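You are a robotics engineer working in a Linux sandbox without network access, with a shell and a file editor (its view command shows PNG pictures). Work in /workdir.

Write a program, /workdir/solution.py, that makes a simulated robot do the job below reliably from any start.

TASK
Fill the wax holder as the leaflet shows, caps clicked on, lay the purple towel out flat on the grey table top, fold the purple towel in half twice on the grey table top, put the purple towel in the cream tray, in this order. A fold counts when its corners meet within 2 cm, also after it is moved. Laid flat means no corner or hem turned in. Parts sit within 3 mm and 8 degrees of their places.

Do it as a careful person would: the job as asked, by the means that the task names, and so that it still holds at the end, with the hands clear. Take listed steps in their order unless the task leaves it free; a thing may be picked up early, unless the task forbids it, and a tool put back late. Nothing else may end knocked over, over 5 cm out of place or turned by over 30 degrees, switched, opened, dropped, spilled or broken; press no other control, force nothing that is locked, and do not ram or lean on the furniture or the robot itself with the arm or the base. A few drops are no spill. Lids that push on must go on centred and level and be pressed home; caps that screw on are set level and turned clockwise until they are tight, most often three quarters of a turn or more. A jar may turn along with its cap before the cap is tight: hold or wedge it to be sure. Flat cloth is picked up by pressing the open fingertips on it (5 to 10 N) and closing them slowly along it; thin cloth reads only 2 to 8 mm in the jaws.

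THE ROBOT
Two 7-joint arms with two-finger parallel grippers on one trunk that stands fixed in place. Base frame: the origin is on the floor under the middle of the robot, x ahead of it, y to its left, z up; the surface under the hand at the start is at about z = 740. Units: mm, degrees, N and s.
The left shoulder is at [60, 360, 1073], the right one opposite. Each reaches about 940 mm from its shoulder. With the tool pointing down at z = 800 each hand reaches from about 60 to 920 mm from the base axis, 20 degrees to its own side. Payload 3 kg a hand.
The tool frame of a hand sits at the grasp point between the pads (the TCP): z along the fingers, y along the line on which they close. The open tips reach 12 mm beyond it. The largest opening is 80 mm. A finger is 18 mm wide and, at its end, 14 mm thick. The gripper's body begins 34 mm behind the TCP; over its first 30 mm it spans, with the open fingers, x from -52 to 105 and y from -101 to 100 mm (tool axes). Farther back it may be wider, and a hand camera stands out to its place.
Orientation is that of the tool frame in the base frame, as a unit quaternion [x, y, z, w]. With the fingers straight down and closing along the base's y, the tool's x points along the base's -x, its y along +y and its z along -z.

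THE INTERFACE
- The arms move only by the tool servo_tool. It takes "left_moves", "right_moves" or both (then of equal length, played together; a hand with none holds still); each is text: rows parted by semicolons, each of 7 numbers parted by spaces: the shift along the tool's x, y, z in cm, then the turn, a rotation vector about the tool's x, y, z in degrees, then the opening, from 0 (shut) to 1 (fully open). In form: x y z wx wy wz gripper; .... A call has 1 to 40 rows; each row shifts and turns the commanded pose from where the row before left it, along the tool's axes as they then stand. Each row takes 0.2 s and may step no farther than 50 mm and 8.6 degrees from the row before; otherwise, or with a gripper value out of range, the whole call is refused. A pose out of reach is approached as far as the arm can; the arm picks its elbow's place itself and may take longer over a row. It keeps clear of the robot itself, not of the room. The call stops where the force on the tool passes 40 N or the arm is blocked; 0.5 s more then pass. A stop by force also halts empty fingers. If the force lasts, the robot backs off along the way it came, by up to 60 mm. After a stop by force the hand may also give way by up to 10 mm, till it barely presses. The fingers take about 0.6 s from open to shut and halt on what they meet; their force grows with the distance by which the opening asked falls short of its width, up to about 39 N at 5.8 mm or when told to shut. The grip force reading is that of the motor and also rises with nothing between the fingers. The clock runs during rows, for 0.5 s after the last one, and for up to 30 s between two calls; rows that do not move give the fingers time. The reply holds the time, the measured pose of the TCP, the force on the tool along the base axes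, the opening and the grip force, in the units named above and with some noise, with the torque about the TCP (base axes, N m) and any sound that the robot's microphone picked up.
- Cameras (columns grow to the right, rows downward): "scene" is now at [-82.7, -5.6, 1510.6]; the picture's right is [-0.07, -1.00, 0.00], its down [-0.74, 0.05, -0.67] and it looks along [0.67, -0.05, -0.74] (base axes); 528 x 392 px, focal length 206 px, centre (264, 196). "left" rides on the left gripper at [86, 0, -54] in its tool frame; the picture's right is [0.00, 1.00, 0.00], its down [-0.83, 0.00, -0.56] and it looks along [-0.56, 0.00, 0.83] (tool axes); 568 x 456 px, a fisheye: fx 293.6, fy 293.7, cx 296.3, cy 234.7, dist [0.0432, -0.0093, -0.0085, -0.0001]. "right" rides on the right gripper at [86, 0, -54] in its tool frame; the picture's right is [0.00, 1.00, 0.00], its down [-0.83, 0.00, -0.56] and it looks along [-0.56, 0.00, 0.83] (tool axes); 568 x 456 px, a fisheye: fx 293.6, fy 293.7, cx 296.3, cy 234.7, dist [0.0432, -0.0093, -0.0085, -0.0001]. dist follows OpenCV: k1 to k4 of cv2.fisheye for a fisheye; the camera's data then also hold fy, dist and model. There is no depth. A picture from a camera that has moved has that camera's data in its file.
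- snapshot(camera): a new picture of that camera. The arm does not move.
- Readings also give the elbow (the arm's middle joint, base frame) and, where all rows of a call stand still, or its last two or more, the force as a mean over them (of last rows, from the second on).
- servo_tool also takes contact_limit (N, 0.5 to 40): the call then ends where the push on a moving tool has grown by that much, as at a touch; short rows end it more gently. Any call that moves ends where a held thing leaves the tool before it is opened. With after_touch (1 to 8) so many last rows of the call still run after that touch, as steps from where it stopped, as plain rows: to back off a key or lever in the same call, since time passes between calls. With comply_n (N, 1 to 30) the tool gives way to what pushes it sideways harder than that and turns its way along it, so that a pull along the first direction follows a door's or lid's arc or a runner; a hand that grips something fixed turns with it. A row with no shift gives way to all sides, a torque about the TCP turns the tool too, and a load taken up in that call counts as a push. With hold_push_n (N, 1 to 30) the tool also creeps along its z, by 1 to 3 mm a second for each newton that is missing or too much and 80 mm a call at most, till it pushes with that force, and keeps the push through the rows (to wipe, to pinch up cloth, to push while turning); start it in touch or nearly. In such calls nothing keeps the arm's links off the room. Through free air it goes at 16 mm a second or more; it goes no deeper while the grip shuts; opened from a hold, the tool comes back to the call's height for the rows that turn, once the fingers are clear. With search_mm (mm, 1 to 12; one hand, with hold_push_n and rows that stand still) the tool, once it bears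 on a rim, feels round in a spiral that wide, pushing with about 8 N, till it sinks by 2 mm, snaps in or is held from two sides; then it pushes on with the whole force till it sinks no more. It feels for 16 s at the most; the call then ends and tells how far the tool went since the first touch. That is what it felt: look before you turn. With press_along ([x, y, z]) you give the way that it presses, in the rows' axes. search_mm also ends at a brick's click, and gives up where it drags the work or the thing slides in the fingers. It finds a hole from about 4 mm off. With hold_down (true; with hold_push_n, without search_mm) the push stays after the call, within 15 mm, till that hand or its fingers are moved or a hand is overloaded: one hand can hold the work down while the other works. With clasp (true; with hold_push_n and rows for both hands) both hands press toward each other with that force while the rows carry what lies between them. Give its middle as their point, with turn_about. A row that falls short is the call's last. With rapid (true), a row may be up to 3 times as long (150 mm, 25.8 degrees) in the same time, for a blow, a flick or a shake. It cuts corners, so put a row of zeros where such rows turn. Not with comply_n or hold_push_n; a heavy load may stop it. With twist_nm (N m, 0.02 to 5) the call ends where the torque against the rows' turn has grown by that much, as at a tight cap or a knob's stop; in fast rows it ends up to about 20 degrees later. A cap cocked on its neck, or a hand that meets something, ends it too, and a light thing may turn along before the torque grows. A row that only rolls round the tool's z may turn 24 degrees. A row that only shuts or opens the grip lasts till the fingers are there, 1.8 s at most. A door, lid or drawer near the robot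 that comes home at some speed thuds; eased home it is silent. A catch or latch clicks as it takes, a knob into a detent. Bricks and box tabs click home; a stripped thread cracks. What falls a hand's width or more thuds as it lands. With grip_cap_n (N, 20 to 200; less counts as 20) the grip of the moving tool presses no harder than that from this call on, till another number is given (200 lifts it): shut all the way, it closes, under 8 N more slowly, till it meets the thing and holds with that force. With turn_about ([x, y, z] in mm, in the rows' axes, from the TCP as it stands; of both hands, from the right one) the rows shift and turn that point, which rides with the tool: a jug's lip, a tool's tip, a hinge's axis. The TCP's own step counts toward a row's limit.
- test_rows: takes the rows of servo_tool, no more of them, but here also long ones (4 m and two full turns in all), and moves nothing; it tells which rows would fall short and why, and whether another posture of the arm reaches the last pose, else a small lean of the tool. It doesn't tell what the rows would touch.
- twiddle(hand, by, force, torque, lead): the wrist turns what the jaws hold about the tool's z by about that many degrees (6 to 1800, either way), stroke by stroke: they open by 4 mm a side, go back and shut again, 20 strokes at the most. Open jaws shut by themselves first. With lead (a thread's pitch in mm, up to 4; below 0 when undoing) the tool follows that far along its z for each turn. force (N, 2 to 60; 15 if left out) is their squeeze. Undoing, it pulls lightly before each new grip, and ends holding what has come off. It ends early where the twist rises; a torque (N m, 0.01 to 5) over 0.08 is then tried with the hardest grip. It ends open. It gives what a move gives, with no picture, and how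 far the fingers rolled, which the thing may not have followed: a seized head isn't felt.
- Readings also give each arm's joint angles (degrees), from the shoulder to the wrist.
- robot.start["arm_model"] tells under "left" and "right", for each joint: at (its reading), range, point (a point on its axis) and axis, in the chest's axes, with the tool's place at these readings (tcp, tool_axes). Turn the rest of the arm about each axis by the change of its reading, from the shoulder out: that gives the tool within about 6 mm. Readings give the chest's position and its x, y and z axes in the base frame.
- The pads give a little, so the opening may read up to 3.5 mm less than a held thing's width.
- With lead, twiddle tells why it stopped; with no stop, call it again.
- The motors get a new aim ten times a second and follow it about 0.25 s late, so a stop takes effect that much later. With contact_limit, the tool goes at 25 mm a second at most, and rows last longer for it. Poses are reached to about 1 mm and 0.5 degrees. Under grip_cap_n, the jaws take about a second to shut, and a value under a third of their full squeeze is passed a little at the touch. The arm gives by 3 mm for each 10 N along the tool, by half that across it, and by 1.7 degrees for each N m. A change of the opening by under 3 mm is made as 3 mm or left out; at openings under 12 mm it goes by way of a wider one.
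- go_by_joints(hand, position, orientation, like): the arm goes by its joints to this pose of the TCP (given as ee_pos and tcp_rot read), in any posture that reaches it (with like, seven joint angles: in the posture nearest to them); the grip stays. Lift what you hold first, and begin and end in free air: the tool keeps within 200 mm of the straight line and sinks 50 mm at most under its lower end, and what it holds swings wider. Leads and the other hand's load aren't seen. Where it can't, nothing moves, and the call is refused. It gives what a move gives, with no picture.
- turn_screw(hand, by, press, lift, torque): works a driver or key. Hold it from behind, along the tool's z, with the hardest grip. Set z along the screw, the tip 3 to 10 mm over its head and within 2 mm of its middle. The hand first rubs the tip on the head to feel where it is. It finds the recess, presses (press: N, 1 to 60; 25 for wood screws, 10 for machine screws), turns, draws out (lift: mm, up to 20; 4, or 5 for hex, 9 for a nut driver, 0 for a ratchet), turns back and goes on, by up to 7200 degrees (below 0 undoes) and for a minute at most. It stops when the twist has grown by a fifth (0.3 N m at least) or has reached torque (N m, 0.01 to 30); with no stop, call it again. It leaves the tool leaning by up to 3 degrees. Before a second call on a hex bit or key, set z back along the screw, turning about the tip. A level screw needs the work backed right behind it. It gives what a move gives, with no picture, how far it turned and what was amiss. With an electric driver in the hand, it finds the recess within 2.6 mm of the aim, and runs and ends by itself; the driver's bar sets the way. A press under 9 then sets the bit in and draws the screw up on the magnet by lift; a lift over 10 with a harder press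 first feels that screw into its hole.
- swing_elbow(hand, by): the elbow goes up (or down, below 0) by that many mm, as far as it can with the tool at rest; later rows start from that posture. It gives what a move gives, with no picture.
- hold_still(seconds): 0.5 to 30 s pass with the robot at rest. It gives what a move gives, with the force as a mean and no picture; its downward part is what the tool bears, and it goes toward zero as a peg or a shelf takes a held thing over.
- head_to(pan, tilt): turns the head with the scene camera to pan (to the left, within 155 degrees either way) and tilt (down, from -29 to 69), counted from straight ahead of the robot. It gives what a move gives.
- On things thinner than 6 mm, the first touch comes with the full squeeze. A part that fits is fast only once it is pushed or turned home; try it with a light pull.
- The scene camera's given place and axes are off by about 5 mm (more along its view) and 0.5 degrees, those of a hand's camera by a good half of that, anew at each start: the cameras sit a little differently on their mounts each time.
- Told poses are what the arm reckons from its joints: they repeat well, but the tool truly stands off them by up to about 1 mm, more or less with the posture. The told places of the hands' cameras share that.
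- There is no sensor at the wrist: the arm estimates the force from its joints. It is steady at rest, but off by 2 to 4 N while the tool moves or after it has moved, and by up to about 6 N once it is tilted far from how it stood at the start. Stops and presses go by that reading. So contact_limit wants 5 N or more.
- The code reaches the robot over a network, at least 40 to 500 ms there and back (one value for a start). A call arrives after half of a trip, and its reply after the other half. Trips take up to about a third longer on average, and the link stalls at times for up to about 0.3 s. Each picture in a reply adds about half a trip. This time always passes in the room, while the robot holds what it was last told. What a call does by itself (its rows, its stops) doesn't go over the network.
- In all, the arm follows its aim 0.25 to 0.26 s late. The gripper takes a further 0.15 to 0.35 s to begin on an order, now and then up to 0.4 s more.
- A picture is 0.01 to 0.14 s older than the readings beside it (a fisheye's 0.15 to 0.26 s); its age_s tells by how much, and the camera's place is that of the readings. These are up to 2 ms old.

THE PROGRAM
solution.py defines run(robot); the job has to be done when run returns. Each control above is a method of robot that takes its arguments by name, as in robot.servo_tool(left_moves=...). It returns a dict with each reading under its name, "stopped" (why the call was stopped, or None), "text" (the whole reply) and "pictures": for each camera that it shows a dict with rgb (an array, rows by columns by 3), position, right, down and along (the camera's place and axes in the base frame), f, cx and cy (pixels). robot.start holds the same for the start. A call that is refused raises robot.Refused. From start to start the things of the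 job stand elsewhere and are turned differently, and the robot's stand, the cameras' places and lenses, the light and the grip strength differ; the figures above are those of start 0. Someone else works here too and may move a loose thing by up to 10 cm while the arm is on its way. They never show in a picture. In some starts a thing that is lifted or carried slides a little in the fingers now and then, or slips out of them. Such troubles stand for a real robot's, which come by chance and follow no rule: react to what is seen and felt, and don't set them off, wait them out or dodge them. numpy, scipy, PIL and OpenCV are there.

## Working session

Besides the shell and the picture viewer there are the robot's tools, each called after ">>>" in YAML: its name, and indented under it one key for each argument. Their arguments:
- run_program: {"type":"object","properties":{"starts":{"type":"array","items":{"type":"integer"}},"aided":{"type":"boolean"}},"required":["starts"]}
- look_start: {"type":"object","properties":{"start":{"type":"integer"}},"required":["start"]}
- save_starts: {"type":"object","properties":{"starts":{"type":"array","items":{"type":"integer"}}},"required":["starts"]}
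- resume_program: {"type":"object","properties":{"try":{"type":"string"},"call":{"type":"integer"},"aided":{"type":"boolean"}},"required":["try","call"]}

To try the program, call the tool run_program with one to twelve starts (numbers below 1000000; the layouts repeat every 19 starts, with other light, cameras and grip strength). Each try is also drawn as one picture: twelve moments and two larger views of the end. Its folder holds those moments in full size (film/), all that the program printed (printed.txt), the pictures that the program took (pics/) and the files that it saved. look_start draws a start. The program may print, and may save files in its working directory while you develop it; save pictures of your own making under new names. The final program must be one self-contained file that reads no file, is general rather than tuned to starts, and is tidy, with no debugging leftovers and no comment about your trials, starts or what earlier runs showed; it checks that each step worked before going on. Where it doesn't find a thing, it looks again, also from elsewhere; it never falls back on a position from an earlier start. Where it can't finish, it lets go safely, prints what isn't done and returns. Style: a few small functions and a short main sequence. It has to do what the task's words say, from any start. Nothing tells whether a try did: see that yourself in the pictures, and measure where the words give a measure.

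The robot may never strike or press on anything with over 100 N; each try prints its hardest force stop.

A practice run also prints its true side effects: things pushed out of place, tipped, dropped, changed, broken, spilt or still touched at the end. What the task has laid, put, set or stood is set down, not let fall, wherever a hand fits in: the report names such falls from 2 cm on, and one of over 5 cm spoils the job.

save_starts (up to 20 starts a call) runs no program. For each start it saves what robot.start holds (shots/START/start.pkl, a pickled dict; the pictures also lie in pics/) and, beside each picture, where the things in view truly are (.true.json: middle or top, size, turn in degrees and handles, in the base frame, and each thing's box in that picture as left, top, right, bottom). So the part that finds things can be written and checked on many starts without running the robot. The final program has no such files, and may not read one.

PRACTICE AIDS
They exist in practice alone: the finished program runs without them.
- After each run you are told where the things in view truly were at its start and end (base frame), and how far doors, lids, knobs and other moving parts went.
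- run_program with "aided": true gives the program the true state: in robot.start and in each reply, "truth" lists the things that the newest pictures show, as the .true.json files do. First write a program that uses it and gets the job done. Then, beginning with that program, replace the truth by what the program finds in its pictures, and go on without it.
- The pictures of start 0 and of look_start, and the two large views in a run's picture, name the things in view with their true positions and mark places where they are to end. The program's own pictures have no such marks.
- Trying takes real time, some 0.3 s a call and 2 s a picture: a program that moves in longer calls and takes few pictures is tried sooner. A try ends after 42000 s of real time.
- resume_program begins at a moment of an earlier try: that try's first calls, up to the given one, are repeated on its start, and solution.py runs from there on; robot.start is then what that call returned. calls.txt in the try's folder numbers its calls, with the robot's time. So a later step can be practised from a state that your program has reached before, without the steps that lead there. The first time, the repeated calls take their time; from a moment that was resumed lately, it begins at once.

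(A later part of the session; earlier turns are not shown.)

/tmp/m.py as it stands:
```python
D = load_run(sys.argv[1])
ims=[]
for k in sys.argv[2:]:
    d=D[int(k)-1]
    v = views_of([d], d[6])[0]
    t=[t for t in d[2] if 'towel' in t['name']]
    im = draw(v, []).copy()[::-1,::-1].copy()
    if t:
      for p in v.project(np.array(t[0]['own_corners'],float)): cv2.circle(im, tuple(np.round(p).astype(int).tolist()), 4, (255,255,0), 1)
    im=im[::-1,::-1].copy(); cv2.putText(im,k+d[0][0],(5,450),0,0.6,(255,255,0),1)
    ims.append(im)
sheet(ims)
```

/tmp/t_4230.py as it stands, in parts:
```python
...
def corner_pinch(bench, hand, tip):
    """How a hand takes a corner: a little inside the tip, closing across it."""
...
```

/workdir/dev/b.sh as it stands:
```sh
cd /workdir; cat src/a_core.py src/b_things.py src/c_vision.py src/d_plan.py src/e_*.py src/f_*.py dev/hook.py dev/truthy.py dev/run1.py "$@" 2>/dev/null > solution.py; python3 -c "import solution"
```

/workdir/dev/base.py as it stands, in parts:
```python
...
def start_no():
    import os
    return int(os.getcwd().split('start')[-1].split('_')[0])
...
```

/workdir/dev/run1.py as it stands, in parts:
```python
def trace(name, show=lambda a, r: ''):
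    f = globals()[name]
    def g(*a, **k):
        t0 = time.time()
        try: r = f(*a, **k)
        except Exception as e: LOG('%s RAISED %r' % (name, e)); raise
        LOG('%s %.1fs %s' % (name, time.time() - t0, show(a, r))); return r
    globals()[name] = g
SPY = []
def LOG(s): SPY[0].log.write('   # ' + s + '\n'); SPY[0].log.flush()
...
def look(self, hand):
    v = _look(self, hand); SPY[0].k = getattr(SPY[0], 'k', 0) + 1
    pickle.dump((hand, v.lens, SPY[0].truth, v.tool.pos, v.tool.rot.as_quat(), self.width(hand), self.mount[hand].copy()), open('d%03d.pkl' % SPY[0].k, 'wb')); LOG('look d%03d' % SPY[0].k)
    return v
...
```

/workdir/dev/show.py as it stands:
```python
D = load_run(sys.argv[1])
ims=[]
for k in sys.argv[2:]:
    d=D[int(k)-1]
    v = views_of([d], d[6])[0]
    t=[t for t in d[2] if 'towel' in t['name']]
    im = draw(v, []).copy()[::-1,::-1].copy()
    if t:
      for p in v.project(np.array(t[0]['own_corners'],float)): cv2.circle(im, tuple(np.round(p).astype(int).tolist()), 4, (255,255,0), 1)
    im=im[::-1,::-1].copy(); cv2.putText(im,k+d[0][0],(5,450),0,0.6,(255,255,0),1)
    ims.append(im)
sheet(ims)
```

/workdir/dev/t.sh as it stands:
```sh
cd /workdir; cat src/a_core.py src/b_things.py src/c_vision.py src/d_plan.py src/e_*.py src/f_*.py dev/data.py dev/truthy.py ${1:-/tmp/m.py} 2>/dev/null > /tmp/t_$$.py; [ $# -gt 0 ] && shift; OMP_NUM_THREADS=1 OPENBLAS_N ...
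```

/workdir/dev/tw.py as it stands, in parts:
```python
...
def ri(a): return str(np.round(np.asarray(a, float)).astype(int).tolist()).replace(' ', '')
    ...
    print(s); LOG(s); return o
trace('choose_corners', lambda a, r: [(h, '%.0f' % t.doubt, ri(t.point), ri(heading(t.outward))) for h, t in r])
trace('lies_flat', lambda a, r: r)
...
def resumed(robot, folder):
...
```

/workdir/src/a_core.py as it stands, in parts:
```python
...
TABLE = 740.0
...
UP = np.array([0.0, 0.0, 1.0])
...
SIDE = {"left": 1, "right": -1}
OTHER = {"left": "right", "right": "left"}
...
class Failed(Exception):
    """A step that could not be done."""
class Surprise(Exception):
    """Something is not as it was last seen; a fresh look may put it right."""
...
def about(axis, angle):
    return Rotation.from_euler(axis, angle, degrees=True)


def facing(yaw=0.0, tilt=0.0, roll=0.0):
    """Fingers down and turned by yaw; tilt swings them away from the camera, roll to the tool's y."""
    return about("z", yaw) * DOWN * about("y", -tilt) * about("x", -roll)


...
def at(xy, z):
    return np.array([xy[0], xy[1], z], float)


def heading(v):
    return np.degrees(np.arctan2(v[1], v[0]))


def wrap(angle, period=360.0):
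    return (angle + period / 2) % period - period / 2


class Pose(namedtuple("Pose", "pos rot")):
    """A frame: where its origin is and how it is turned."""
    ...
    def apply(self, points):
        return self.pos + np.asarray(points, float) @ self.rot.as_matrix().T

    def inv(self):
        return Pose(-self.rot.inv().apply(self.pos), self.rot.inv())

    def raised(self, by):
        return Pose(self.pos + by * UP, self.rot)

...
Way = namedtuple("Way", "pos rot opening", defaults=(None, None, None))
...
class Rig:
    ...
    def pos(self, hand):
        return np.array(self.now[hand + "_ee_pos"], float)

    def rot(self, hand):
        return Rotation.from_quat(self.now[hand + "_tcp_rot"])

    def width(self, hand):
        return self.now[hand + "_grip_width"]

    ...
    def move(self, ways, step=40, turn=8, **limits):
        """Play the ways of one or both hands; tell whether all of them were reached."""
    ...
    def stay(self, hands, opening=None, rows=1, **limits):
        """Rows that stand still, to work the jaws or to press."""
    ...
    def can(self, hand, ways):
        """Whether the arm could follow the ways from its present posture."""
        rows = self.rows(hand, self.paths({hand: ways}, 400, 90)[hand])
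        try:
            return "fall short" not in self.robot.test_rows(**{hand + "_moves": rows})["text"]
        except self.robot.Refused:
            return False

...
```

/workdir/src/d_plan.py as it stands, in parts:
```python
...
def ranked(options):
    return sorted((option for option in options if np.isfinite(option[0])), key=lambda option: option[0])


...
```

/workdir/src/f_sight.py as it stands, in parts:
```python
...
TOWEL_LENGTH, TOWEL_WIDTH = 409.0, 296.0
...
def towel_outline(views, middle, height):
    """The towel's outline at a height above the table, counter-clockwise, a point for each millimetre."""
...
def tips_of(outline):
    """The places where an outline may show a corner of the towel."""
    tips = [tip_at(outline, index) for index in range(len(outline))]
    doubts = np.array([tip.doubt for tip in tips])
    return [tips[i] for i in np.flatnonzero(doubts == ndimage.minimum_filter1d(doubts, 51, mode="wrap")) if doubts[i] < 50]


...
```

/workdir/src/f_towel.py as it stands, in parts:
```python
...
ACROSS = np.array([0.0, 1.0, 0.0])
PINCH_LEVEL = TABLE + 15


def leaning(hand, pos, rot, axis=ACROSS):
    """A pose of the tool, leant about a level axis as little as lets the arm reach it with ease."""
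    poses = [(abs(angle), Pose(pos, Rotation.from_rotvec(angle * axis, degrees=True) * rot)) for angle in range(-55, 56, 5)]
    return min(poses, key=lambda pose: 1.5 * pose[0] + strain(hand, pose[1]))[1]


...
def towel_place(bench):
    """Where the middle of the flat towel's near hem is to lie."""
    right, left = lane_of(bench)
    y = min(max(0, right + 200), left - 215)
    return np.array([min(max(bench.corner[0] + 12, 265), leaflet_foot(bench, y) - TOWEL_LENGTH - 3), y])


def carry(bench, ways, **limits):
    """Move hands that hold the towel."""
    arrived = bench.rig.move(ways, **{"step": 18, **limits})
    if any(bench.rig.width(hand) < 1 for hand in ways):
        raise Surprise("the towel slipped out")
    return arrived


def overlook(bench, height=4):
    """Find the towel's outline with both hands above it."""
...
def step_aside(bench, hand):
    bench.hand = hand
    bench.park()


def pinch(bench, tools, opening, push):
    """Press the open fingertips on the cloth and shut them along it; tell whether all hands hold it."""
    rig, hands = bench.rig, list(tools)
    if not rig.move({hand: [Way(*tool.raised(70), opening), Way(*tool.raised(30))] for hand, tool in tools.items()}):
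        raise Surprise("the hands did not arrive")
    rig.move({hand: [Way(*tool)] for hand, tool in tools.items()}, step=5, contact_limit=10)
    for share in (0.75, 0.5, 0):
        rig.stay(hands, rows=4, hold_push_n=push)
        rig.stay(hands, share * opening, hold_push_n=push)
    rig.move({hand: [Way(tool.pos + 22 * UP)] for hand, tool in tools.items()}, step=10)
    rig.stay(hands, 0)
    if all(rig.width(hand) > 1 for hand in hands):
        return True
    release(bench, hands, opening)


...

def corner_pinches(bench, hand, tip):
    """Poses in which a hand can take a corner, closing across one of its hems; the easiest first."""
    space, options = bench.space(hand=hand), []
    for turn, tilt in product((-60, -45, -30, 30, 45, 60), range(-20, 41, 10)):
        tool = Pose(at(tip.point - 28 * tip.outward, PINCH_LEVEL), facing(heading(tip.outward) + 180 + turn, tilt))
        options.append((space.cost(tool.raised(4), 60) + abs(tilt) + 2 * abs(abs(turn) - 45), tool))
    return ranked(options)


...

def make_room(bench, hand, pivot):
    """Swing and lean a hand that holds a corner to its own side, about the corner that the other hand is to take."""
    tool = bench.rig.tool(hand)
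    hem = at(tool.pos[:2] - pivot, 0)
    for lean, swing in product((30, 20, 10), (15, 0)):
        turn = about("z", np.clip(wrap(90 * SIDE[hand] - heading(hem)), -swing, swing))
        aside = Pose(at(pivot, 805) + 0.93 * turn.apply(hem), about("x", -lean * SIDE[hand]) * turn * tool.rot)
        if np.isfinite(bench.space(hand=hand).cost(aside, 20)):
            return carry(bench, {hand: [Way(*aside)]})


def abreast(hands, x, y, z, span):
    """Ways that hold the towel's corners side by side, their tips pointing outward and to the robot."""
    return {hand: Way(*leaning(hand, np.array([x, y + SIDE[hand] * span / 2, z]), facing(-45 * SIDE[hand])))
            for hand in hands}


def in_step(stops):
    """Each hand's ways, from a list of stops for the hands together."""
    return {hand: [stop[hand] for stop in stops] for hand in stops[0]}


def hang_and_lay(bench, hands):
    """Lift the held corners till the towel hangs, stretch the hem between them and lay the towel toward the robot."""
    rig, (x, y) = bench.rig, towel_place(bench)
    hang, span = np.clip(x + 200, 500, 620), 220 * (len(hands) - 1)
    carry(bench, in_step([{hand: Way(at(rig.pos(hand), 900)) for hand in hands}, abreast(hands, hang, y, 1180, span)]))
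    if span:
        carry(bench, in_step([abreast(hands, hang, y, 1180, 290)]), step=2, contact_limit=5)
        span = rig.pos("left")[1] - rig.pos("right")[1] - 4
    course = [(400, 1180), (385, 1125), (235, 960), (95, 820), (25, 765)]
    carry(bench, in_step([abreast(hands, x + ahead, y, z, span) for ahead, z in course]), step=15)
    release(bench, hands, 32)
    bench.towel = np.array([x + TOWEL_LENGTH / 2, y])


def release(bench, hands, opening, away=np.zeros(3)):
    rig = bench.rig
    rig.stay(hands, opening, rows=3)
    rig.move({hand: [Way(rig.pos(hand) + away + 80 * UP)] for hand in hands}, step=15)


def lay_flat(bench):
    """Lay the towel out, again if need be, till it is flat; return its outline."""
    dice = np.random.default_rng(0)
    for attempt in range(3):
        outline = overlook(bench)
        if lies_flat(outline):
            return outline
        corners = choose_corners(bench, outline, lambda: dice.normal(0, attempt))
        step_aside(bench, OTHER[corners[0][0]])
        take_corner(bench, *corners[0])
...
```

View /workdir/dev/a.png

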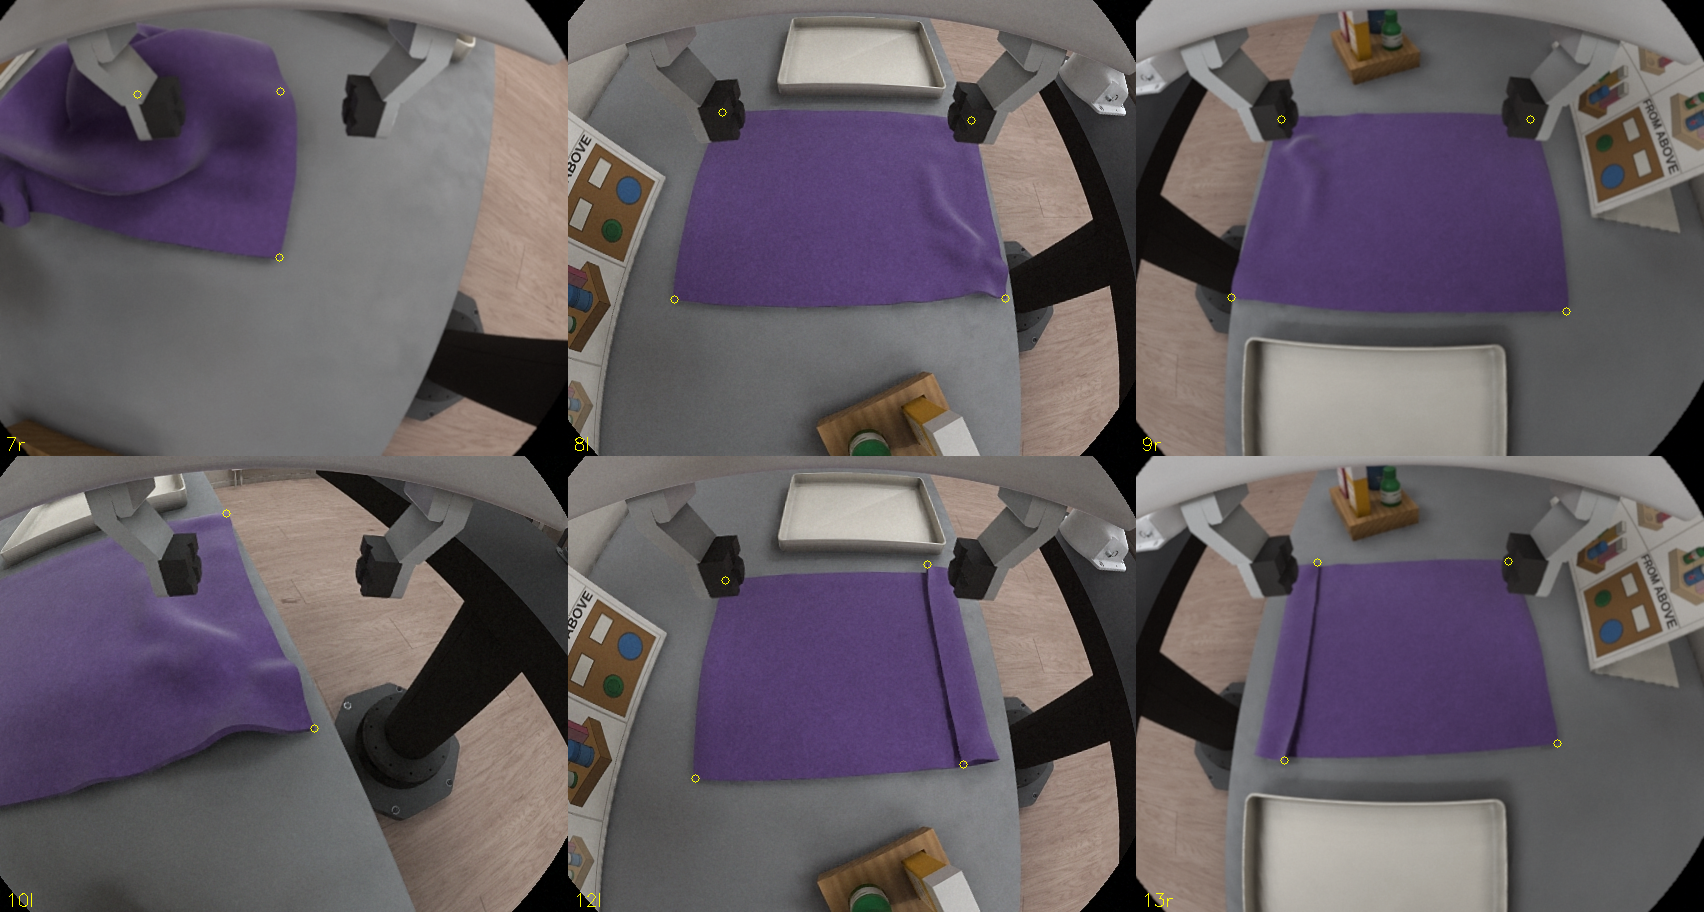

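```bash
cd /workdir && python3 - <<'E'
s=open('src/f_towel.py').read()
s=s.replace('''    for share in (0.75, 0.5, 0):
        rig.stay(hands, rows=4, hold_push_n=push)
        rig.stay(hands, share * opening, hold_push_n=push)
    rig.move(''','''    rig.stay(hands, rows=4, hold_push_n=push)
    rig.stay(hands, 0, hold_push_n=push)
    rig.move(''')
old=s[s.index('def corner_pinches('):s.index('def make_room(')]
new='''def corner_pinches(bench, hand, tip, hem):
    """Poses in which a hand can take a corner, the best first; hem is 1 or -1 for the hem to close across."""
    space, options = bench.space(hand=hand), []
    for turn, tilt in product((-60, -45, -30, 30, 45, 60), range(-20, 41, 10)):
        tool = Pose(at(tip.point - 28 * tip.outward, PINCH_LEVEL), facing(heading(tip.outward) + 180 + turn, tilt))
        options.append((space.cost(tool.raised(4), 60) + abs(tilt) + 2 * min(abs(turn + 45 * hem), 35), tool))
    return ranked(options)


def choose_corners(bench, outline, luck):
    """The likeliest two corners of one hem, the far one first; failing that, one corner to draw the towel out by."""
    options, corners = [], {hand: [] for hand in SIDE}
    for tip in tips_of(outline):
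        doubt = tip.doubt + luck()
        for hand, hem in product(SIDE, (1, -1)):
            for cost, _ in corner_pinches(bench, hand, tip, hem)[:1]:
                corners[hand].append((doubt + cost / 10, Corner(hand, tip, hem)))
                options.append((doubt + cost / 10 + 55, [Corner(hand, tip, hem)]))
    for (one, left), (other, right) in product(*corners.values()):
        length, span = left.hem * (right.tip.index - left.tip.index) % len(outline), left.tip.point - right.tip.point
        if left.hem != right.hem and np.linalg.norm(span) > 150 and abs(wrap(heading(span) - 90)) < 115:
            options.append((one + other + abs(length - 285) / 8 + 4 * right.hem, [left, right][::1 if span[0] > 0 else -1]))
    if not options:
        raise Failed("the towel can't be reached")
    return ranked(options)[0][1]


def take_corner(bench, hand, tip, hem):
    """Pinch a corner; where that fails, try again with the hand turned another way."""
    rig, tried = bench.rig, []
    for _, tool in corner_pinches(bench, hand, tip, hem):
        ways = [Way(at(rig.pos(hand), 915)), Way(at(tool.pos, 915), tool.rot, 60), Way(at(tool.pos, 840))]
        if any((rot.inv() * tool.rot).magnitude() < 0.4 for rot in tried) or not rig.can(hand, ways + [Way(*tool)]):
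            continue
        if not rig.move({hand: ways}):
            raise Surprise("the hand did not arrive")
        tips = tips_of(towel_outline([rig.look(hand)], tip.point, 6))
        again = min(tips, key=lambda one: one.doubt + np.linalg.norm(one.point - tip.point) / 2, default=None)
        if again is None or np.linalg.norm(again.point - tip.point) > 45 or len(tried) > 2:
            break
        turn = about("z", np.clip(wrap(heading(again.outward) - heading(tip.outward)), -15, 15))
        if pinch(bench, {hand: Pose(at(again.point - 28 * again.outward, PINCH_LEVEL), turn * tool.rot)}, 60, 7):
            return
        tried.append(tool.rot)
    raise Surprise("the towel's corner can't be taken")


'''
s=s.replace(old,new)
s=s.replace('''PINCH_LEVEL = TABLE + 15
''','''PINCH_LEVEL = TABLE + 15
Corner = namedtuple("Corner", "hand tip hem")
''')
old=s[s.index('def abreast('):]
new='''def abreast(hands, x, y, z, span):
    """Ways that hold the towel's corners side by side, with the jaws across the hem."""
    return {hand: Way(*leaning(hand, np.array([x, y + SIDE[hand] * span / 2, z]), facing(-90 * SIDE[hand])))
            for hand in hands}


def in_step(stops):
    """Each hand's ways, from a list of stops for the hands together."""
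    return {hand: [stop[hand] for stop in stops] for hand in stops[0]}


def hang_and_lay(bench, hands):
    """Lift the held corners till the towel hangs, stretch the hem between them and lay the towel toward the robot."""
    rig, (x, y) = bench.rig, towel_place(bench)
    hang, span = np.clip(x + 200, 500, 620), 190 * (len(hands) - 1)
    carry(bench, in_step([{hand: Way(at(rig.pos(hand), 900)) for hand in hands}, abreast(hands, hang, y, 1180, span)]))
    if span:
        carry(bench, in_step([abreast(hands, hang, y, 1180, 290)]), step=2, contact_limit=5)
        span = rig.pos("left")[1] - rig.pos("right")[1] - 10
    course = [(410, 1180), (395, 1125), (245, 960), (110, 820), (45, 763)]
    carry(bench, in_step([abreast(hands, x + ahead, y, z, span) for ahead, z in course]), step=15)
    release(bench, hands, 32, [-60, 0, 0])
    bench.towel = np.array([x + TOWEL_LENGTH / 2, y])


def release(bench, hands, opening, sweep=np.zeros(3)):
    rig = bench.rig
    rig.stay(hands, opening, rows=3)
    rig.move({hand: [Way(rig.pos(hand) + sweep), Way(rig.pos(hand) + sweep + 80 * UP)] for hand in hands}, step=15)


def lay_flat(bench):
    """Lay the towel out, again if need be, till it is flat; return its outline."""
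    dice = np.random.default_rng(0)
    for attempt in range(5):
        outline = overlook(bench)
        if lies_flat(outline):
            return outline
        corners = choose_corners(bench, outline, lambda: dice.normal(0, attempt))
        step_aside(bench, OTHER[corners[0].hand])
        take_corner(bench, *corners[0])
        for corner in corners[1:]:
            make_room(bench, OTHER[corner.hand], corner.tip.point)
            take_corner(bench, *corner)
        hang_and_lay(bench, [corner.hand for corner in corners])
    raise Failed("the towel does not lie flat")
'''
s=s.replace(old,new)
open('src/f_towel.py','w').write(s)
s=open('dev/tw.py').read()
s=s.replace("[(h, '%.0f' % t.doubt, ri(t.point), ri(heading(t.outward))) for h, t in r])","[(h, '%.0f' % t.doubt, ri(t.point), ri(heading(t.outward)), m) for h, t, m in r], True)")
s+='''
_rel = release
def release(bench, hands, *a):
    if PICS:
        for h in hands: bench.rig.look(h)
    rig = bench.rig; LOG('REL'); print('  rel d%03d' % SPY[0].k, [(ri(rig.pos(h)), rig.width(h)) for h in hands])
    _rel(bench, hands, *a)
PICS = True
'''
open('dev/tw.py','w').write(s)
s=open('dev/run1.py').read()
s=s.replace("def trace(name, show=lambda a, r: ''):","def trace(name, show=lambda a, r: '', loud=False):").replace("show(a, r))); return r","show(a, r)))\n        if loud: print(' ', name, show(a, r))\n        return r")
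open('dev/run1.py','w').write(s)
E
cat > dev/x2.py <<'E'
def lies_flat(o): return False
def run(robot):
    bench = resumed(robot, '036_start%d' % start_no())
    try: lay_flat(bench)
    except (Failed, Surprise) as e: print(repr(e))
    overlook(bench)
E
sh dev/b.sh dev/tw.py dev/x2.py
```

```text
(no output)
```

>>> resume_program:
  try: "036_start147"
  call: 214
  aided: true

```text
start 147: the program ran to its end; ended at 811 s after 214 calls; force stops 0; side effects: none; picture: runs/044_start147/film.png
truly, at the start (base frame, mm): wooden holder middle [586.0, 277.0, 757.0], turned 114.0 degrees; yellow wax cartridge middle [762.0, 263.0, 800.0], turned -47.0 degrees; pink wax cartridge middle [824.0, 201.0, 800.0], turned -55.0 degrees; green oil bottle middle [738.0, 435.0, 788.0], turned -162.0 degrees; blue talc shaker middle [825.0, 86.0, 780.0], turned 164.0 degrees; cartridge cap middle [727.0, 370.0, 753.0], turned -108.0 degrees; cartridge cap middle [829.0, 363.0, 753.0], turned 154.0 degrees; talc cap middle [831.0, 450.0, 748.0], turned -161.0 degrees; purple towel middle [686.0, -42.0, 771.0], its own corners [[611.0, -94.0, 743.0], [719.0, -42.0, 744.0], [796.0, 65.0, 756.0], [555.0, -4.0, 745.0]], 26% lying open; grey table top top [810.0, 0.0, 740.0], turned -90.0 degrees; cream tray inside top [615.0, -335.0, 744.0], turned -90.0 degrees; cream tray middle [615.0, -335.0, 754.0], turned -90.0 degrees
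truly, at the end (base frame, mm): wooden holder middle [587.0, 277.0, 757.0], turned 114.0 degrees; yellow wax cartridge middle [573.0, 231.0, 806.0], turned -66.0 degrees; pink wax cartridge middle [544.0, 296.0, 806.0], turned -66.0 degrees; green oil bottle middle [625.0, 254.0, 794.0], turned 84.0 degrees; blue talc shaker middle [597.0, 320.0, 786.0], turned 52.0 degrees; cartridge cap middle [544.0, 296.0, 859.0], turned -66.0 degrees; cartridge cap middle [573.0, 231.0, 859.0], turned 114.0 degrees; talc cap middle [597.0, 320.0, 825.0], turned 122.0 degrees; purple towel middle [624.0, -35.0, 744.0], its own corners [[442.0, -174.0, 743.0], [424.0, 102.0, 748.0], [831.0, 108.0, 743.0], [821.0, -190.0, 743.0]], 93% lying open; grey table top top [810.0, 0.0, 740.0], turned -90.0 degrees; cream tray inside top [615.0, -335.0, 744.0], turned -90.0 degrees; cream tray middle [615.0, -335.0, 754.0], turned -90.0 degrees; waxing leaflet middle [1032.0, 132.0, 873.0], turned -98.0 degrees
OVER d004 seen [[558,-4],[614,-93],[771,-72],[792,66]] sides [106,159,139,244] area 0.239 own [[611,-94,743],[719,-42,744],[796,65,756],[555,-4,745]] open 0.26
  choose_corners [('left', '14', '[795,63]', '27', 1), ('right', '12', '[558,-4]', '162', -1)]
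  rel d007 [('[577,-8,774]', 0.0)]
  rel d010 [('[491,76,764]', 7.3), ('[492,-139,763]', 2.5)]
OVER d012 seen [[433,108],[432,-157],[810,-177],[828,117]] sides [265,379,294,396] area 0.937 own [[811,-178,743],[828,118,743],[436,110,743],[411,-154,719]] open 0.94
  choose_corners [('left', '16', '[828,117]', '44', -1), ('right', '14', '[810,-177]', '-48', 1)]
  rel d016 [('[492,96,764]', 4.4), ('[492,-158,764]', 4.6)]
OVER d018 seen [[454,113],[450,-173],[842,-187],[860,104]] sides [286,392,292,407] area 0.980 own [[451,-176,752],[458,115,755],[860,105,743],[842,-189,743]] open 0.97
  choose_corners [('left', '18', '[454,113]', '137', 1), ('right', '12', '[450,-173]', '-138', -1)]
  rel d022 [('[491,93,764]', 6.0), ('[491,-155,764]', 5.5)]
OVER d024 seen [[449,111],[456,-174],[835,-176],[843,114]] sides [285,379,291,394] area 0.943 own [[454,-176,743],[453,114,755],[843,115,743],[835,-178,743]] open 0.93
  choose_corners [('right', '10', '[456,-174]', '-136', -1), ('left', '11', '[449,111]', '140', 1)]
  rel d028 [('[490,-153,764]', 6.2), ('[492,90,764]', 6.2)]
OVER d030 seen [[424,101],[424,-160],[808,-191],[840,102]] sides [261,385,294,415] area 0.932 own [[424,-155,740],[428,102,751],[839,103,743],[808,-192,743]] open 0.92
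  choose_corners [('right', '14', '[424,-160]', '-139', -1), ('left', '11', '[424,100]', '154', 1)]
  rel d034 [('[492,-156,763]', 5.4), ('[491,94,763]', 7.1)]
Failed('the towel does not lie flat')
OVER d036 seen [[422,102],[425,-169],[820,-188],[831,107]] sides [271,396,295,409] area 0.948 own [[442,-174,743],[424,102,748],[831,108,743],[821,-190,743]] open 0.93
```

```bash
cd /workdir && sh dev/t.sh dev/show.py runs/044_start147 10 11 12 15 17 18 21 23 24 27 29 30 && python3 -c "
from PIL import Image
i=Image.open('dev/a.png'); i.resize((i.width*3//4,i.height*3//4)).save('dev/a.png')"
```

```text
(no output)
```

View /workdir/dev/a.png

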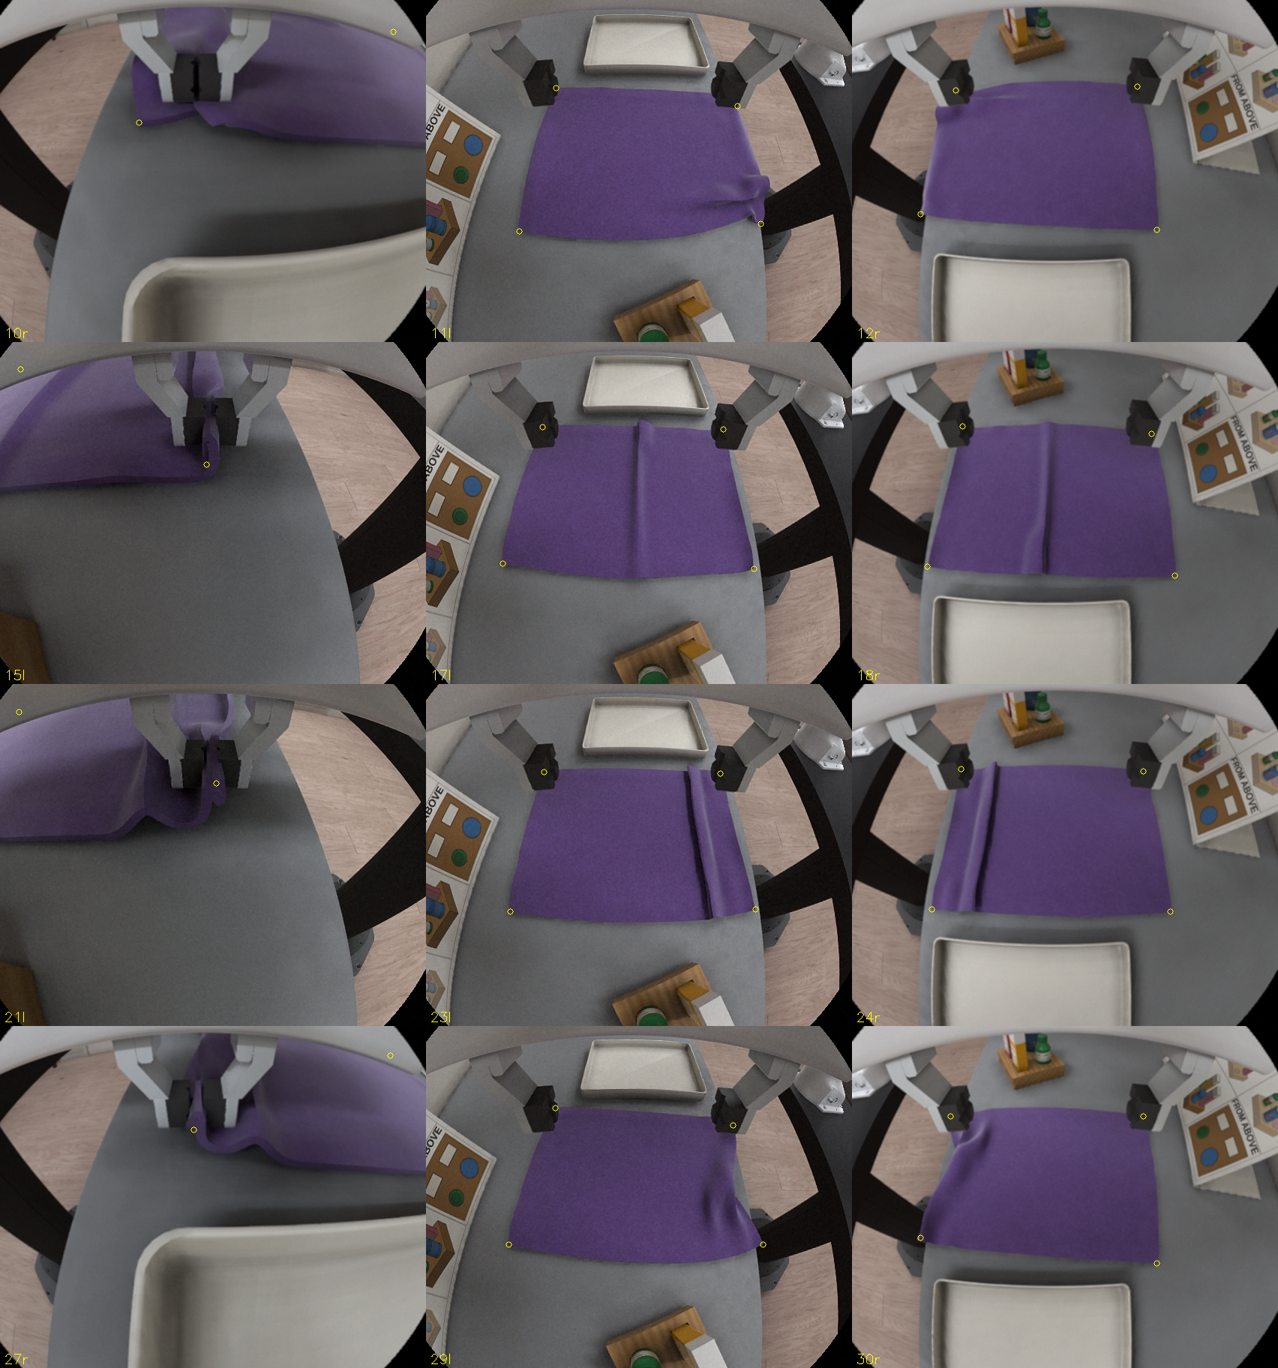

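```bash
cd /workdir && python3 - <<'E'
s=open('src/f_towel.py').read()
s=s.replace('''def corner_pinches(''','''def corner_pinch(tip, turn, tilt):
    """The pose of the tool at a corner, turned from its bisector toward one of the hems."""
    inward = heading(tip.outward) + 180
    return Pose(at(tip.point, PINCH_LEVEL) + about("z", inward + turn / 4).apply([29, 0, 0]), facing(inward + turn, tilt))


def corner_pinches(''')
s=s.replace('''        tool = Pose(at(tip.point - 28 * tip.outward, PINCH_LEVEL), facing(heading(tip.outward) + 180 + turn, tilt))
        options.append((space.cost(tool.raised(4), 60) + abs(tilt) + 2 * min(abs(turn + 45 * hem), 35), tool))
''','''        cost = space.cost(corner_pinch(tip, turn, tilt).raised(4), 60)
        options.append((cost + abs(tilt) + 2 * min(abs(turn + 45 * hem), 35), turn, tilt))
''')
s=s.replace('''    """Poses in which a hand can take a corner, the best first; hem is 1 or -1 for the hem to close across."""''','''    """Turns and tilts with which a hand can take a corner, the best first; hem is 1 or -1 for the hem to close across."""''')
s=s.replace("for cost, _ in corner_pinches(bench, hand, tip, hem)[:1]","for cost, _, _ in corner_pinches(bench, hand, tip, hem)[:1]")
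old=s[s.index('    for _, tool in corner_pinches(bench, hand, tip, hem):'):s.index('''    raise Surprise("the towel's corner can't''')]
new='''    for _, turn, tilt in corner_pinches(bench, hand, tip, hem):
        tool, opening = corner_pinch(tip, turn, tilt), 52 + 6 * len(tried)
        ways = [Way(at(rig.pos(hand), 915)), Way(at(tool.pos, 915), tool.rot, opening), Way(at(tool.pos, 840))]
        if any(abs(turn - other) < 25 for other in tried) or not rig.can(hand, ways + [Way(*tool)]):
            continue
        if not rig.move({hand: ways}):
            raise Surprise("the hand did not arrive")
        tips = tips_of(towel_outline([rig.look(hand)], tip.point, 6))
        again = min(tips, key=lambda one: one.doubt + np.linalg.norm(one.point - tip.point) / 2, default=None)
        if again is None or np.linalg.norm(again.point - tip.point) > 45:
            break
        swing = wrap(heading(again.outward) - heading(tip.outward))
        if pinch(bench, {hand: corner_pinch(again, turn - swing + np.clip(swing, -15, 15), tilt)}, opening, 7):
            return
        tried.append(turn)
'''
s=s.replace(old,new)
s=s.replace("course = [(410, 1180), (395, 1125), (245, 960), (110, 820), (45, 763)]","course = [(410, 1180), (400, 1125), (300, 1050), (185, 950), (97, 850), (60, 795), (40, 763)]")
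s=s.replace("release(bench, hands, 32, [-60, 0, 0])","release(bench, hands, 32, np.array([-60, 0, 0]))")
s=s.replace('''    rig.move({hand: [Way(rig.pos(hand) + sweep), Way(rig.pos(hand) + sweep + 80 * UP)] for hand in hands}, step=15)''','''    rig.move({hand: [Way(rig.pos(hand) + way) for way in (15 * UP, sweep + 20 * UP, sweep + 80 * UP)] for hand in hands}, step=15)''')
s=s.replace("min(max(bench.corner[0] + 12, 265)","min(max(bench.corner[0] + 20, 265)")
open('src/f_towel.py','w').write(s)
E
sh dev/b.sh dev/tw.py dev/x2.py
```

```text
(no output)
```

>>> resume_program:
  try: "036_start147"
  call: 214
  aided: true

```text
start 147: the program ran to its end; ended at 822 s after 214 calls; force stops 0; side effects: none; picture: runs/045_start147/film.png
truly, at the start (base frame, mm): wooden holder middle [586.0, 277.0, 757.0], turned 114.0 degrees; yellow wax cartridge middle [762.0, 263.0, 800.0], turned -47.0 degrees; pink wax cartridge middle [824.0, 201.0, 800.0], turned -55.0 degrees; green oil bottle middle [738.0, 435.0, 788.0], turned -162.0 degrees; blue talc shaker middle [825.0, 86.0, 780.0], turned 164.0 degrees; cartridge cap middle [727.0, 370.0, 753.0], turned -108.0 degrees; cartridge cap middle [829.0, 363.0, 753.0], turned 154.0 degrees; talc cap middle [831.0, 450.0, 748.0], turned -161.0 degrees; purple towel middle [686.0, -42.0, 771.0], its own corners [[611.0, -94.0, 743.0], [719.0, -42.0, 744.0], [796.0, 65.0, 756.0], [555.0, -4.0, 745.0]], 26% lying open; grey table top top [810.0, 0.0, 740.0], turned -90.0 degrees; cream tray inside top [615.0, -335.0, 744.0], turned -90.0 degrees; cream tray middle [615.0, -335.0, 754.0], turned -90.0 degrees
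truly, at the end (base frame, mm): wooden holder middle [587.0, 277.0, 757.0], turned 114.0 degrees; yellow wax cartridge middle [573.0, 231.0, 806.0], turned -66.0 degrees; pink wax cartridge middle [544.0, 296.0, 806.0], turned -66.0 degrees; green oil bottle middle [625.0, 254.0, 794.0], turned 84.0 degrees; blue talc shaker middle [597.0, 320.0, 786.0], turned 52.0 degrees; cartridge cap middle [544.0, 296.0, 859.0], turned -66.0 degrees; cartridge cap middle [573.0, 231.0, 859.0], turned 114.0 degrees; talc cap middle [597.0, 320.0, 825.0], turned 122.0 degrees; purple towel middle [670.0, -28.0, 744.0], its own corners [[850.0, -174.0, 743.0], [857.0, 121.0, 743.0], [462.0, 114.0, 743.0], [467.0, -176.0, 743.0]], 93% lying open; grey table top top [810.0, 0.0, 740.0], turned -90.0 degrees; cream tray inside top [615.0, -335.0, 744.0], turned -90.0 degrees; cream tray middle [615.0, -335.0, 754.0], turned -90.0 degrees; waxing leaflet middle [1032.0, 132.0, 873.0], turned -98.0 degrees
OVER d004 seen [[558,-4],[614,-93],[771,-72],[792,66]] sides [106,159,139,244] area 0.239 own [[611,-94,743],[719,-42,744],[796,65,756],[555,-4,745]] open 0.26
  choose_corners [('left', '14', '[795,63]', '27', 1), ('right', '12', '[558,-4]', '162', -1)]
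  rel d007 [('[579,-6,774]', 0.0)]
  rel d010 [('[494,74,764]', 2.4), ('[494,-138,763]', 2.8)]
OVER d012 seen [[461,89],[454,-155],[851,-174],[864,117]] sides [244,397,291,404] area 0.936 own [[850,-177,743],[864,119,743],[459,88,745],[452,-158,745]] open 0.93
  choose_corners [('left', '19', '[461,89]', '149', 1), ('right', '16', '[454,-155]', '-133', -1)]
  rel d016 [('[494,84,763]', 4.0), ('[492,-146,763]', 4.4)]
OVER d018 seen [[457,114],[461,-168],[864,-157],[855,136]] sides [283,404,293,399] area 0.995 own [[864,-159,743],[855,137,743],[462,117,751],[458,-171,747]] open 0.98
  choose_corners [('right', '14', '[460,-167]', '-136', -1), ('left', '10', '[457,115]', '134', 1)]
  rel d022 [('[493,-148,763]', 4.2), ('[493,85,763]', 6.1)]
OVER d024 seen [[460,110],[469,-172],[858,-172],[849,121]] sides [282,389,293,389] area 0.946 own [[842,-173,743],[828,120,743],[463,112,751],[466,-175,743]] open 0.94
  choose_corners [('right', '9', '[469,-172]', '-138', -1), ('left', '9', '[460,110]', '142', 1)]
  rel d028 [('[494,-151,764]', 4.2), ('[493,89,763]', 4.2)]
OVER d030 seen [[464,112],[465,-174],[874,-177],[865,114]] sides [287,409,292,400] area 0.981 own [[876,-179,743],[853,115,743],[463,114,743],[462,-175,743]] open 0.97
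  choose_corners [('right', '12', '[464,-173]', '-139', -1), ('left', '13', '[464,112]', '138', 1)]
  rel d034 [('[495,-152,763]', 4.2), ('[492,90,763]', 4.1)]
Failed('the towel does not lie flat')
OVER d036 seen [[462,113],[470,-173],[865,-170],[861,121]] sides [286,395,291,399] area 0.972 own [[850,-174,743],[857,121,743],[462,114,743],[467,-176,743]] open 0.93
```

```bash
cd /workdir && sh dev/t.sh dev/show.py runs/045_start147 9 11 12 15 17 18 21 23 24 33 35 36 && python3 -c "
from PIL import Image
i=Image.open('dev/a.png'); i.resize((i.width*3//4,i.height*3//4)).save('dev/a.png')"
```

```text
(no output)
```

View /workdir/dev/a.png

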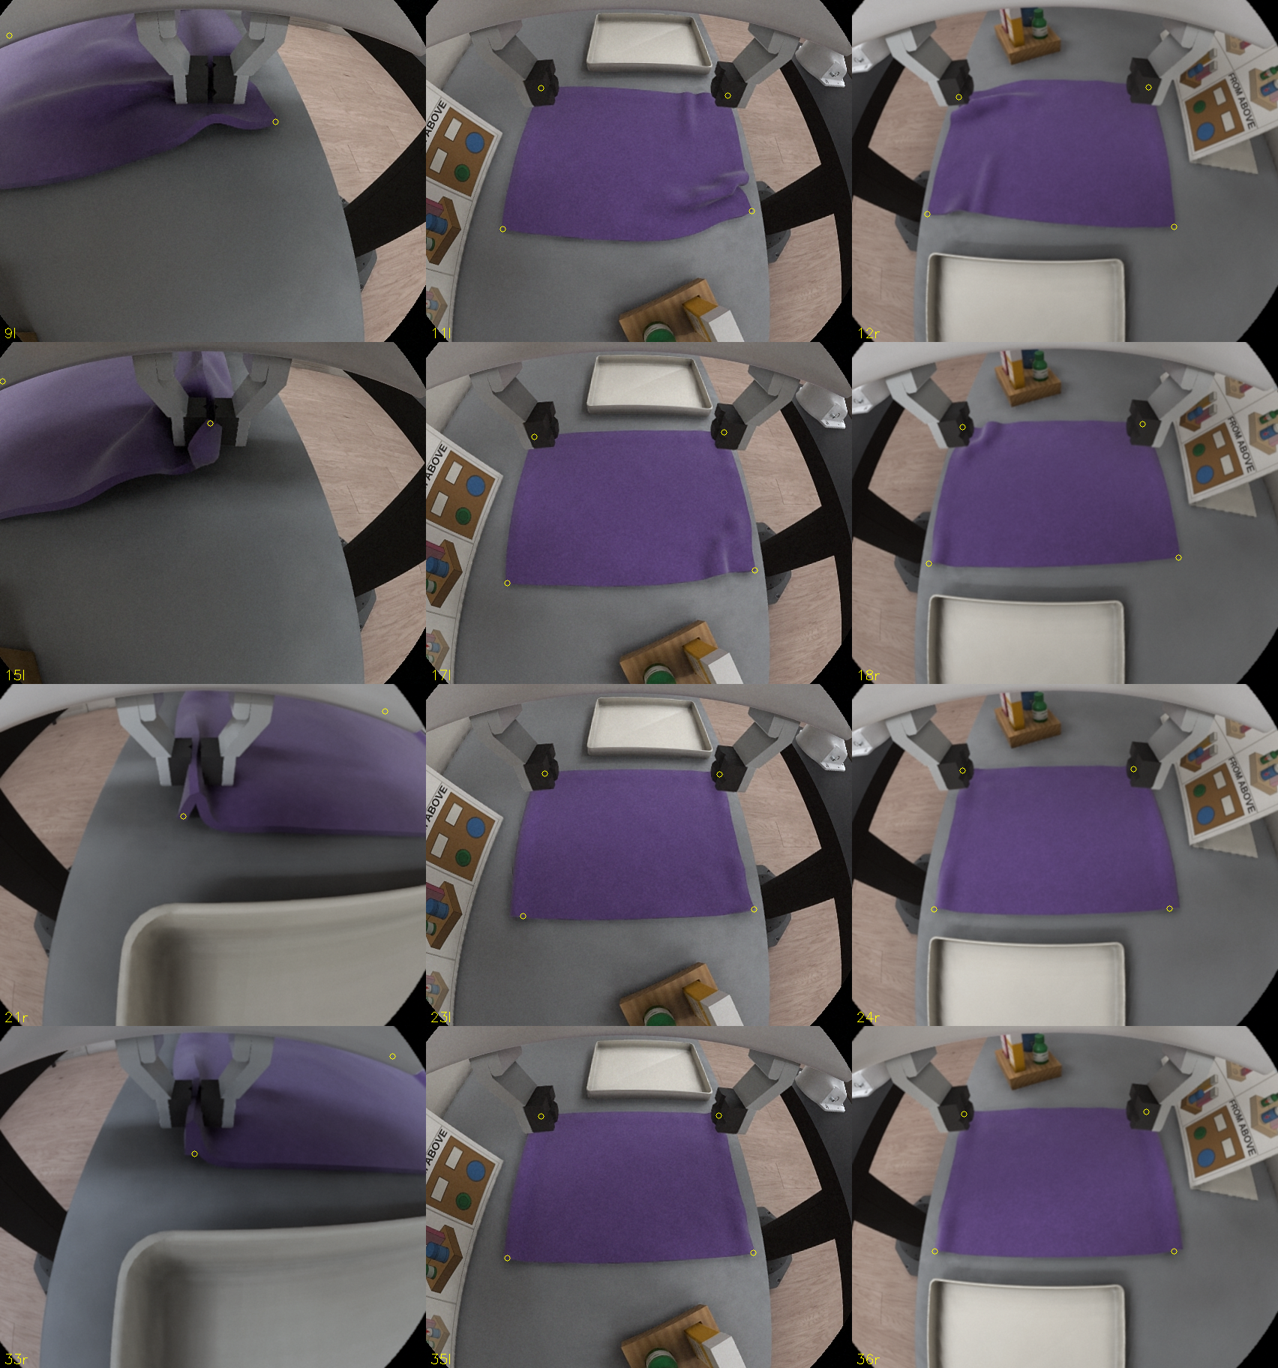

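```bash
cd /workdir && sed -i 's/course = \[(410, 1180), (400, 1125), (300, 1050), (185, 950), (97, 850), (60, 795), (40, 763)\]/course = [(440, 1180), (440, 1155), (300, 1050), (185, 950), (97, 850), (60, 795), (40, 768)]/' src/f_towel.py && cat > dev/x2.py <<'E'
def lies_flat(o): return False
N = [0]
def release(bench, hands, opening, sweep=np.zeros(3)):
    rig = bench.rig
    if not sweep.any(): return _rel(bench, hands, opening)
    v = 'ABCDE'[N[0]]; N[0] += 1; print('  variant', v, [rig.width(h) for h in hands])
    def go(*pts):
        p = {h: rig.pos(h) for h in hands}
        rig.move({h: [Way(p[h] + [x, 0, z], None, o) for x, z, o in pts] for h in hands}, step=10)
    if v in 'AB': go((-10, 0, 26), (-10, 0, 26), (-10, 0, 26), (-10, 0, 26)); go((-10, 80, 26))
    if v == 'C': rig.stay(hands, 26, rows=3); go((0, 10, 26), (-60, 15, 26), (-60, 80, 26))
    if v == 'D': rig.stay(hands, 48, rows=3); go((0, 80, 48))
    if v == 'E': go((-10, -12, 0)); rig.stay(hands, 60, rows=3); go((0, 80, 60))
def run(robot):
    bench = resumed(robot, '036_start%d' % start_no())
    try: lay_flat(bench)
    except (Failed, Surprise) as e: print(repr(e))
    overlook(bench)
E
sh dev/b.sh dev/tw.py dev/x2.py
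```

```text
(no output)
```

>>> resume_program:
  try: "036_start147"
  call: 214
  aided: true

```text
start 147: the program ran to its end; ended at 814 s after 193 calls; force stops 0; side effects: none; picture: runs/046_start147/film.png
truly, at the start (base frame, mm): wooden holder middle [586.0, 277.0, 757.0], turned 114.0 degrees; yellow wax cartridge middle [762.0, 263.0, 800.0], turned -47.0 degrees; pink wax cartridge middle [824.0, 201.0, 800.0], turned -55.0 degrees; green oil bottle middle [738.0, 435.0, 788.0], turned -162.0 degrees; blue talc shaker middle [825.0, 86.0, 780.0], turned 164.0 degrees; cartridge cap middle [727.0, 370.0, 753.0], turned -108.0 degrees; cartridge cap middle [829.0, 363.0, 753.0], turned 154.0 degrees; talc cap middle [831.0, 450.0, 748.0], turned -161.0 degrees; purple towel middle [686.0, -42.0, 771.0], its own corners [[611.0, -94.0, 743.0], [719.0, -42.0, 744.0], [796.0, 65.0, 756.0], [555.0, -4.0, 745.0]], 26% lying open; grey table top top [810.0, 0.0, 740.0], turned -90.0 degrees; cream tray inside top [615.0, -335.0, 744.0], turned -90.0 degrees; cream tray middle [615.0, -335.0, 754.0], turned -90.0 degrees
truly, at the end (base frame, mm): wooden holder middle [587.0, 277.0, 757.0], turned 114.0 degrees; yellow wax cartridge middle [573.0, 231.0, 806.0], turned -66.0 degrees; pink wax cartridge middle [544.0, 296.0, 806.0], turned -66.0 degrees; green oil bottle middle [625.0, 254.0, 794.0], turned 84.0 degrees; blue talc shaker middle [597.0, 320.0, 786.0], turned 52.0 degrees; cartridge cap middle [544.0, 296.0, 859.0], turned -66.0 degrees; cartridge cap middle [573.0, 231.0, 859.0], turned 114.0 degrees; talc cap middle [597.0, 320.0, 825.0], turned 122.0 degrees; purple towel middle [665.0, -31.0, 743.0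], its own corners [[472.0, -174.0, 743.0], [475.0, 118.0, 747.0], [867.0, 113.0, 752.0], [867.0, -181.0, 745.0]], 98% lying open; grey table top top [810.0, 0.0, 740.0], turned -90.0 degrees; cream tray inside top [615.0, -335.0, 744.0], turned -90.0 degrees; cream tray middle [615.0, -335.0, 754.0], turned -90.0 degrees; waxing leaflet middle [1032.0, 132.0, 873.0], turned -98.0 degrees
OVER d004 seen [[558,-3],[656,-114],[771,-71],[791,66]] sides [149,122,139,243] area 0.239 own [[611,-94,743],[719,-42,744],[796,65,756],[555,-4,745]] open 0.26
  choose_corners [('left', '14', '[795,63]', '28', 1), ('right', '13', '[558,-4]', '162', -1)]
  variant A [4.2, 3.5]
OVER d009 seen [[429,65],[429,-137],[829,-169],[811,124]] sides [201,401,293,386] area 0.898 own [[829,-171,743],[812,124,743],[445,44,743],[479,-76,754]] open 0.9
  choose_corners [('right', '11', '[829,-169]', '-43', 1), ('left', '16', '[811,124]', '51', -1)]
  variant B [4.3, 4.6]
OVER d013 seen [[450,114],[450,-174],[867,-178],[866,113]] sides [288,417,291,416] area 1.016 own [[451,-176,749],[453,115,753],[863,114,752],[866,-180,746]] open 1.0
  choose_corners [('right', '12', '[450,-174]', '-137', -1), ('left', '18', '[449,113]', '139', 1)]
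  variant C [3.0, 2.8]
OVER d017 seen [[479,116],[460,-173],[876,-196],[896,94]] sides [289,416,291,418] area 1.016 own [[460,-174,747],[478,117,745],[892,95,751],[874,-199,746]] open 1.0
  choose_corners [('left', '13', '[479,116]', '132', 1), ('right', '13', '[460,-172]', '-138', -1)]
  variant D [4.3, 2.9]
OVER d021 seen [[461,113],[461,-174],[878,-177],[878,115]] sides [287,417,292,417] area 1.017 own [[460,-175,746],[461,114,745],[874,116,751],[877,-179,745]] open 1.0
  choose_corners [('left', '12', '[461,113]', '137', 1), ('right', '11', '[460,-174]', '-142', -1)]
  variant E [4.2, 2.9]
Failed('the towel does not lie flat')
OVER d025 seen [[474,115],[474,-174],[869,-179],[871,113]] sides [289,395,291,397] area 0.981 own [[472,-174,743],[475,118,747],[867,113,752],[867,-181,745]] open 0.98
```

```bash
cd /workdir && ls -l --time-style=full-iso runs/046_start147/{solution.py,d001.pkl,d009.pkl,d025.pkl,film.png} | cut -c24- && sh dev/t.sh dev/show.py runs/046_start147 8 12 13 16 20 24 && python3 -c "
from PIL import Image
i=Image.open('dev/a.png'); i.resize((i.width*3//4,i.height*3//4)).save('dev/a.png')"
```

```text
t  779775 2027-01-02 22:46:55.385562190 +0000 runs/046_start147/d001.pkl
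t  779776 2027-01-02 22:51:23.899976307 +0000 runs/046_start147/d009.pkl
t  779776 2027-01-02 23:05:28.169647855 +0000 runs/046_start147/d025.pkl
t 1346922 1970-01-01 00:00:00.000000000 +0000 runs/046_start147/film.png
t   74245 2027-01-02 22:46:50.679402324 +0000 runs/046_start147/solution.py
```

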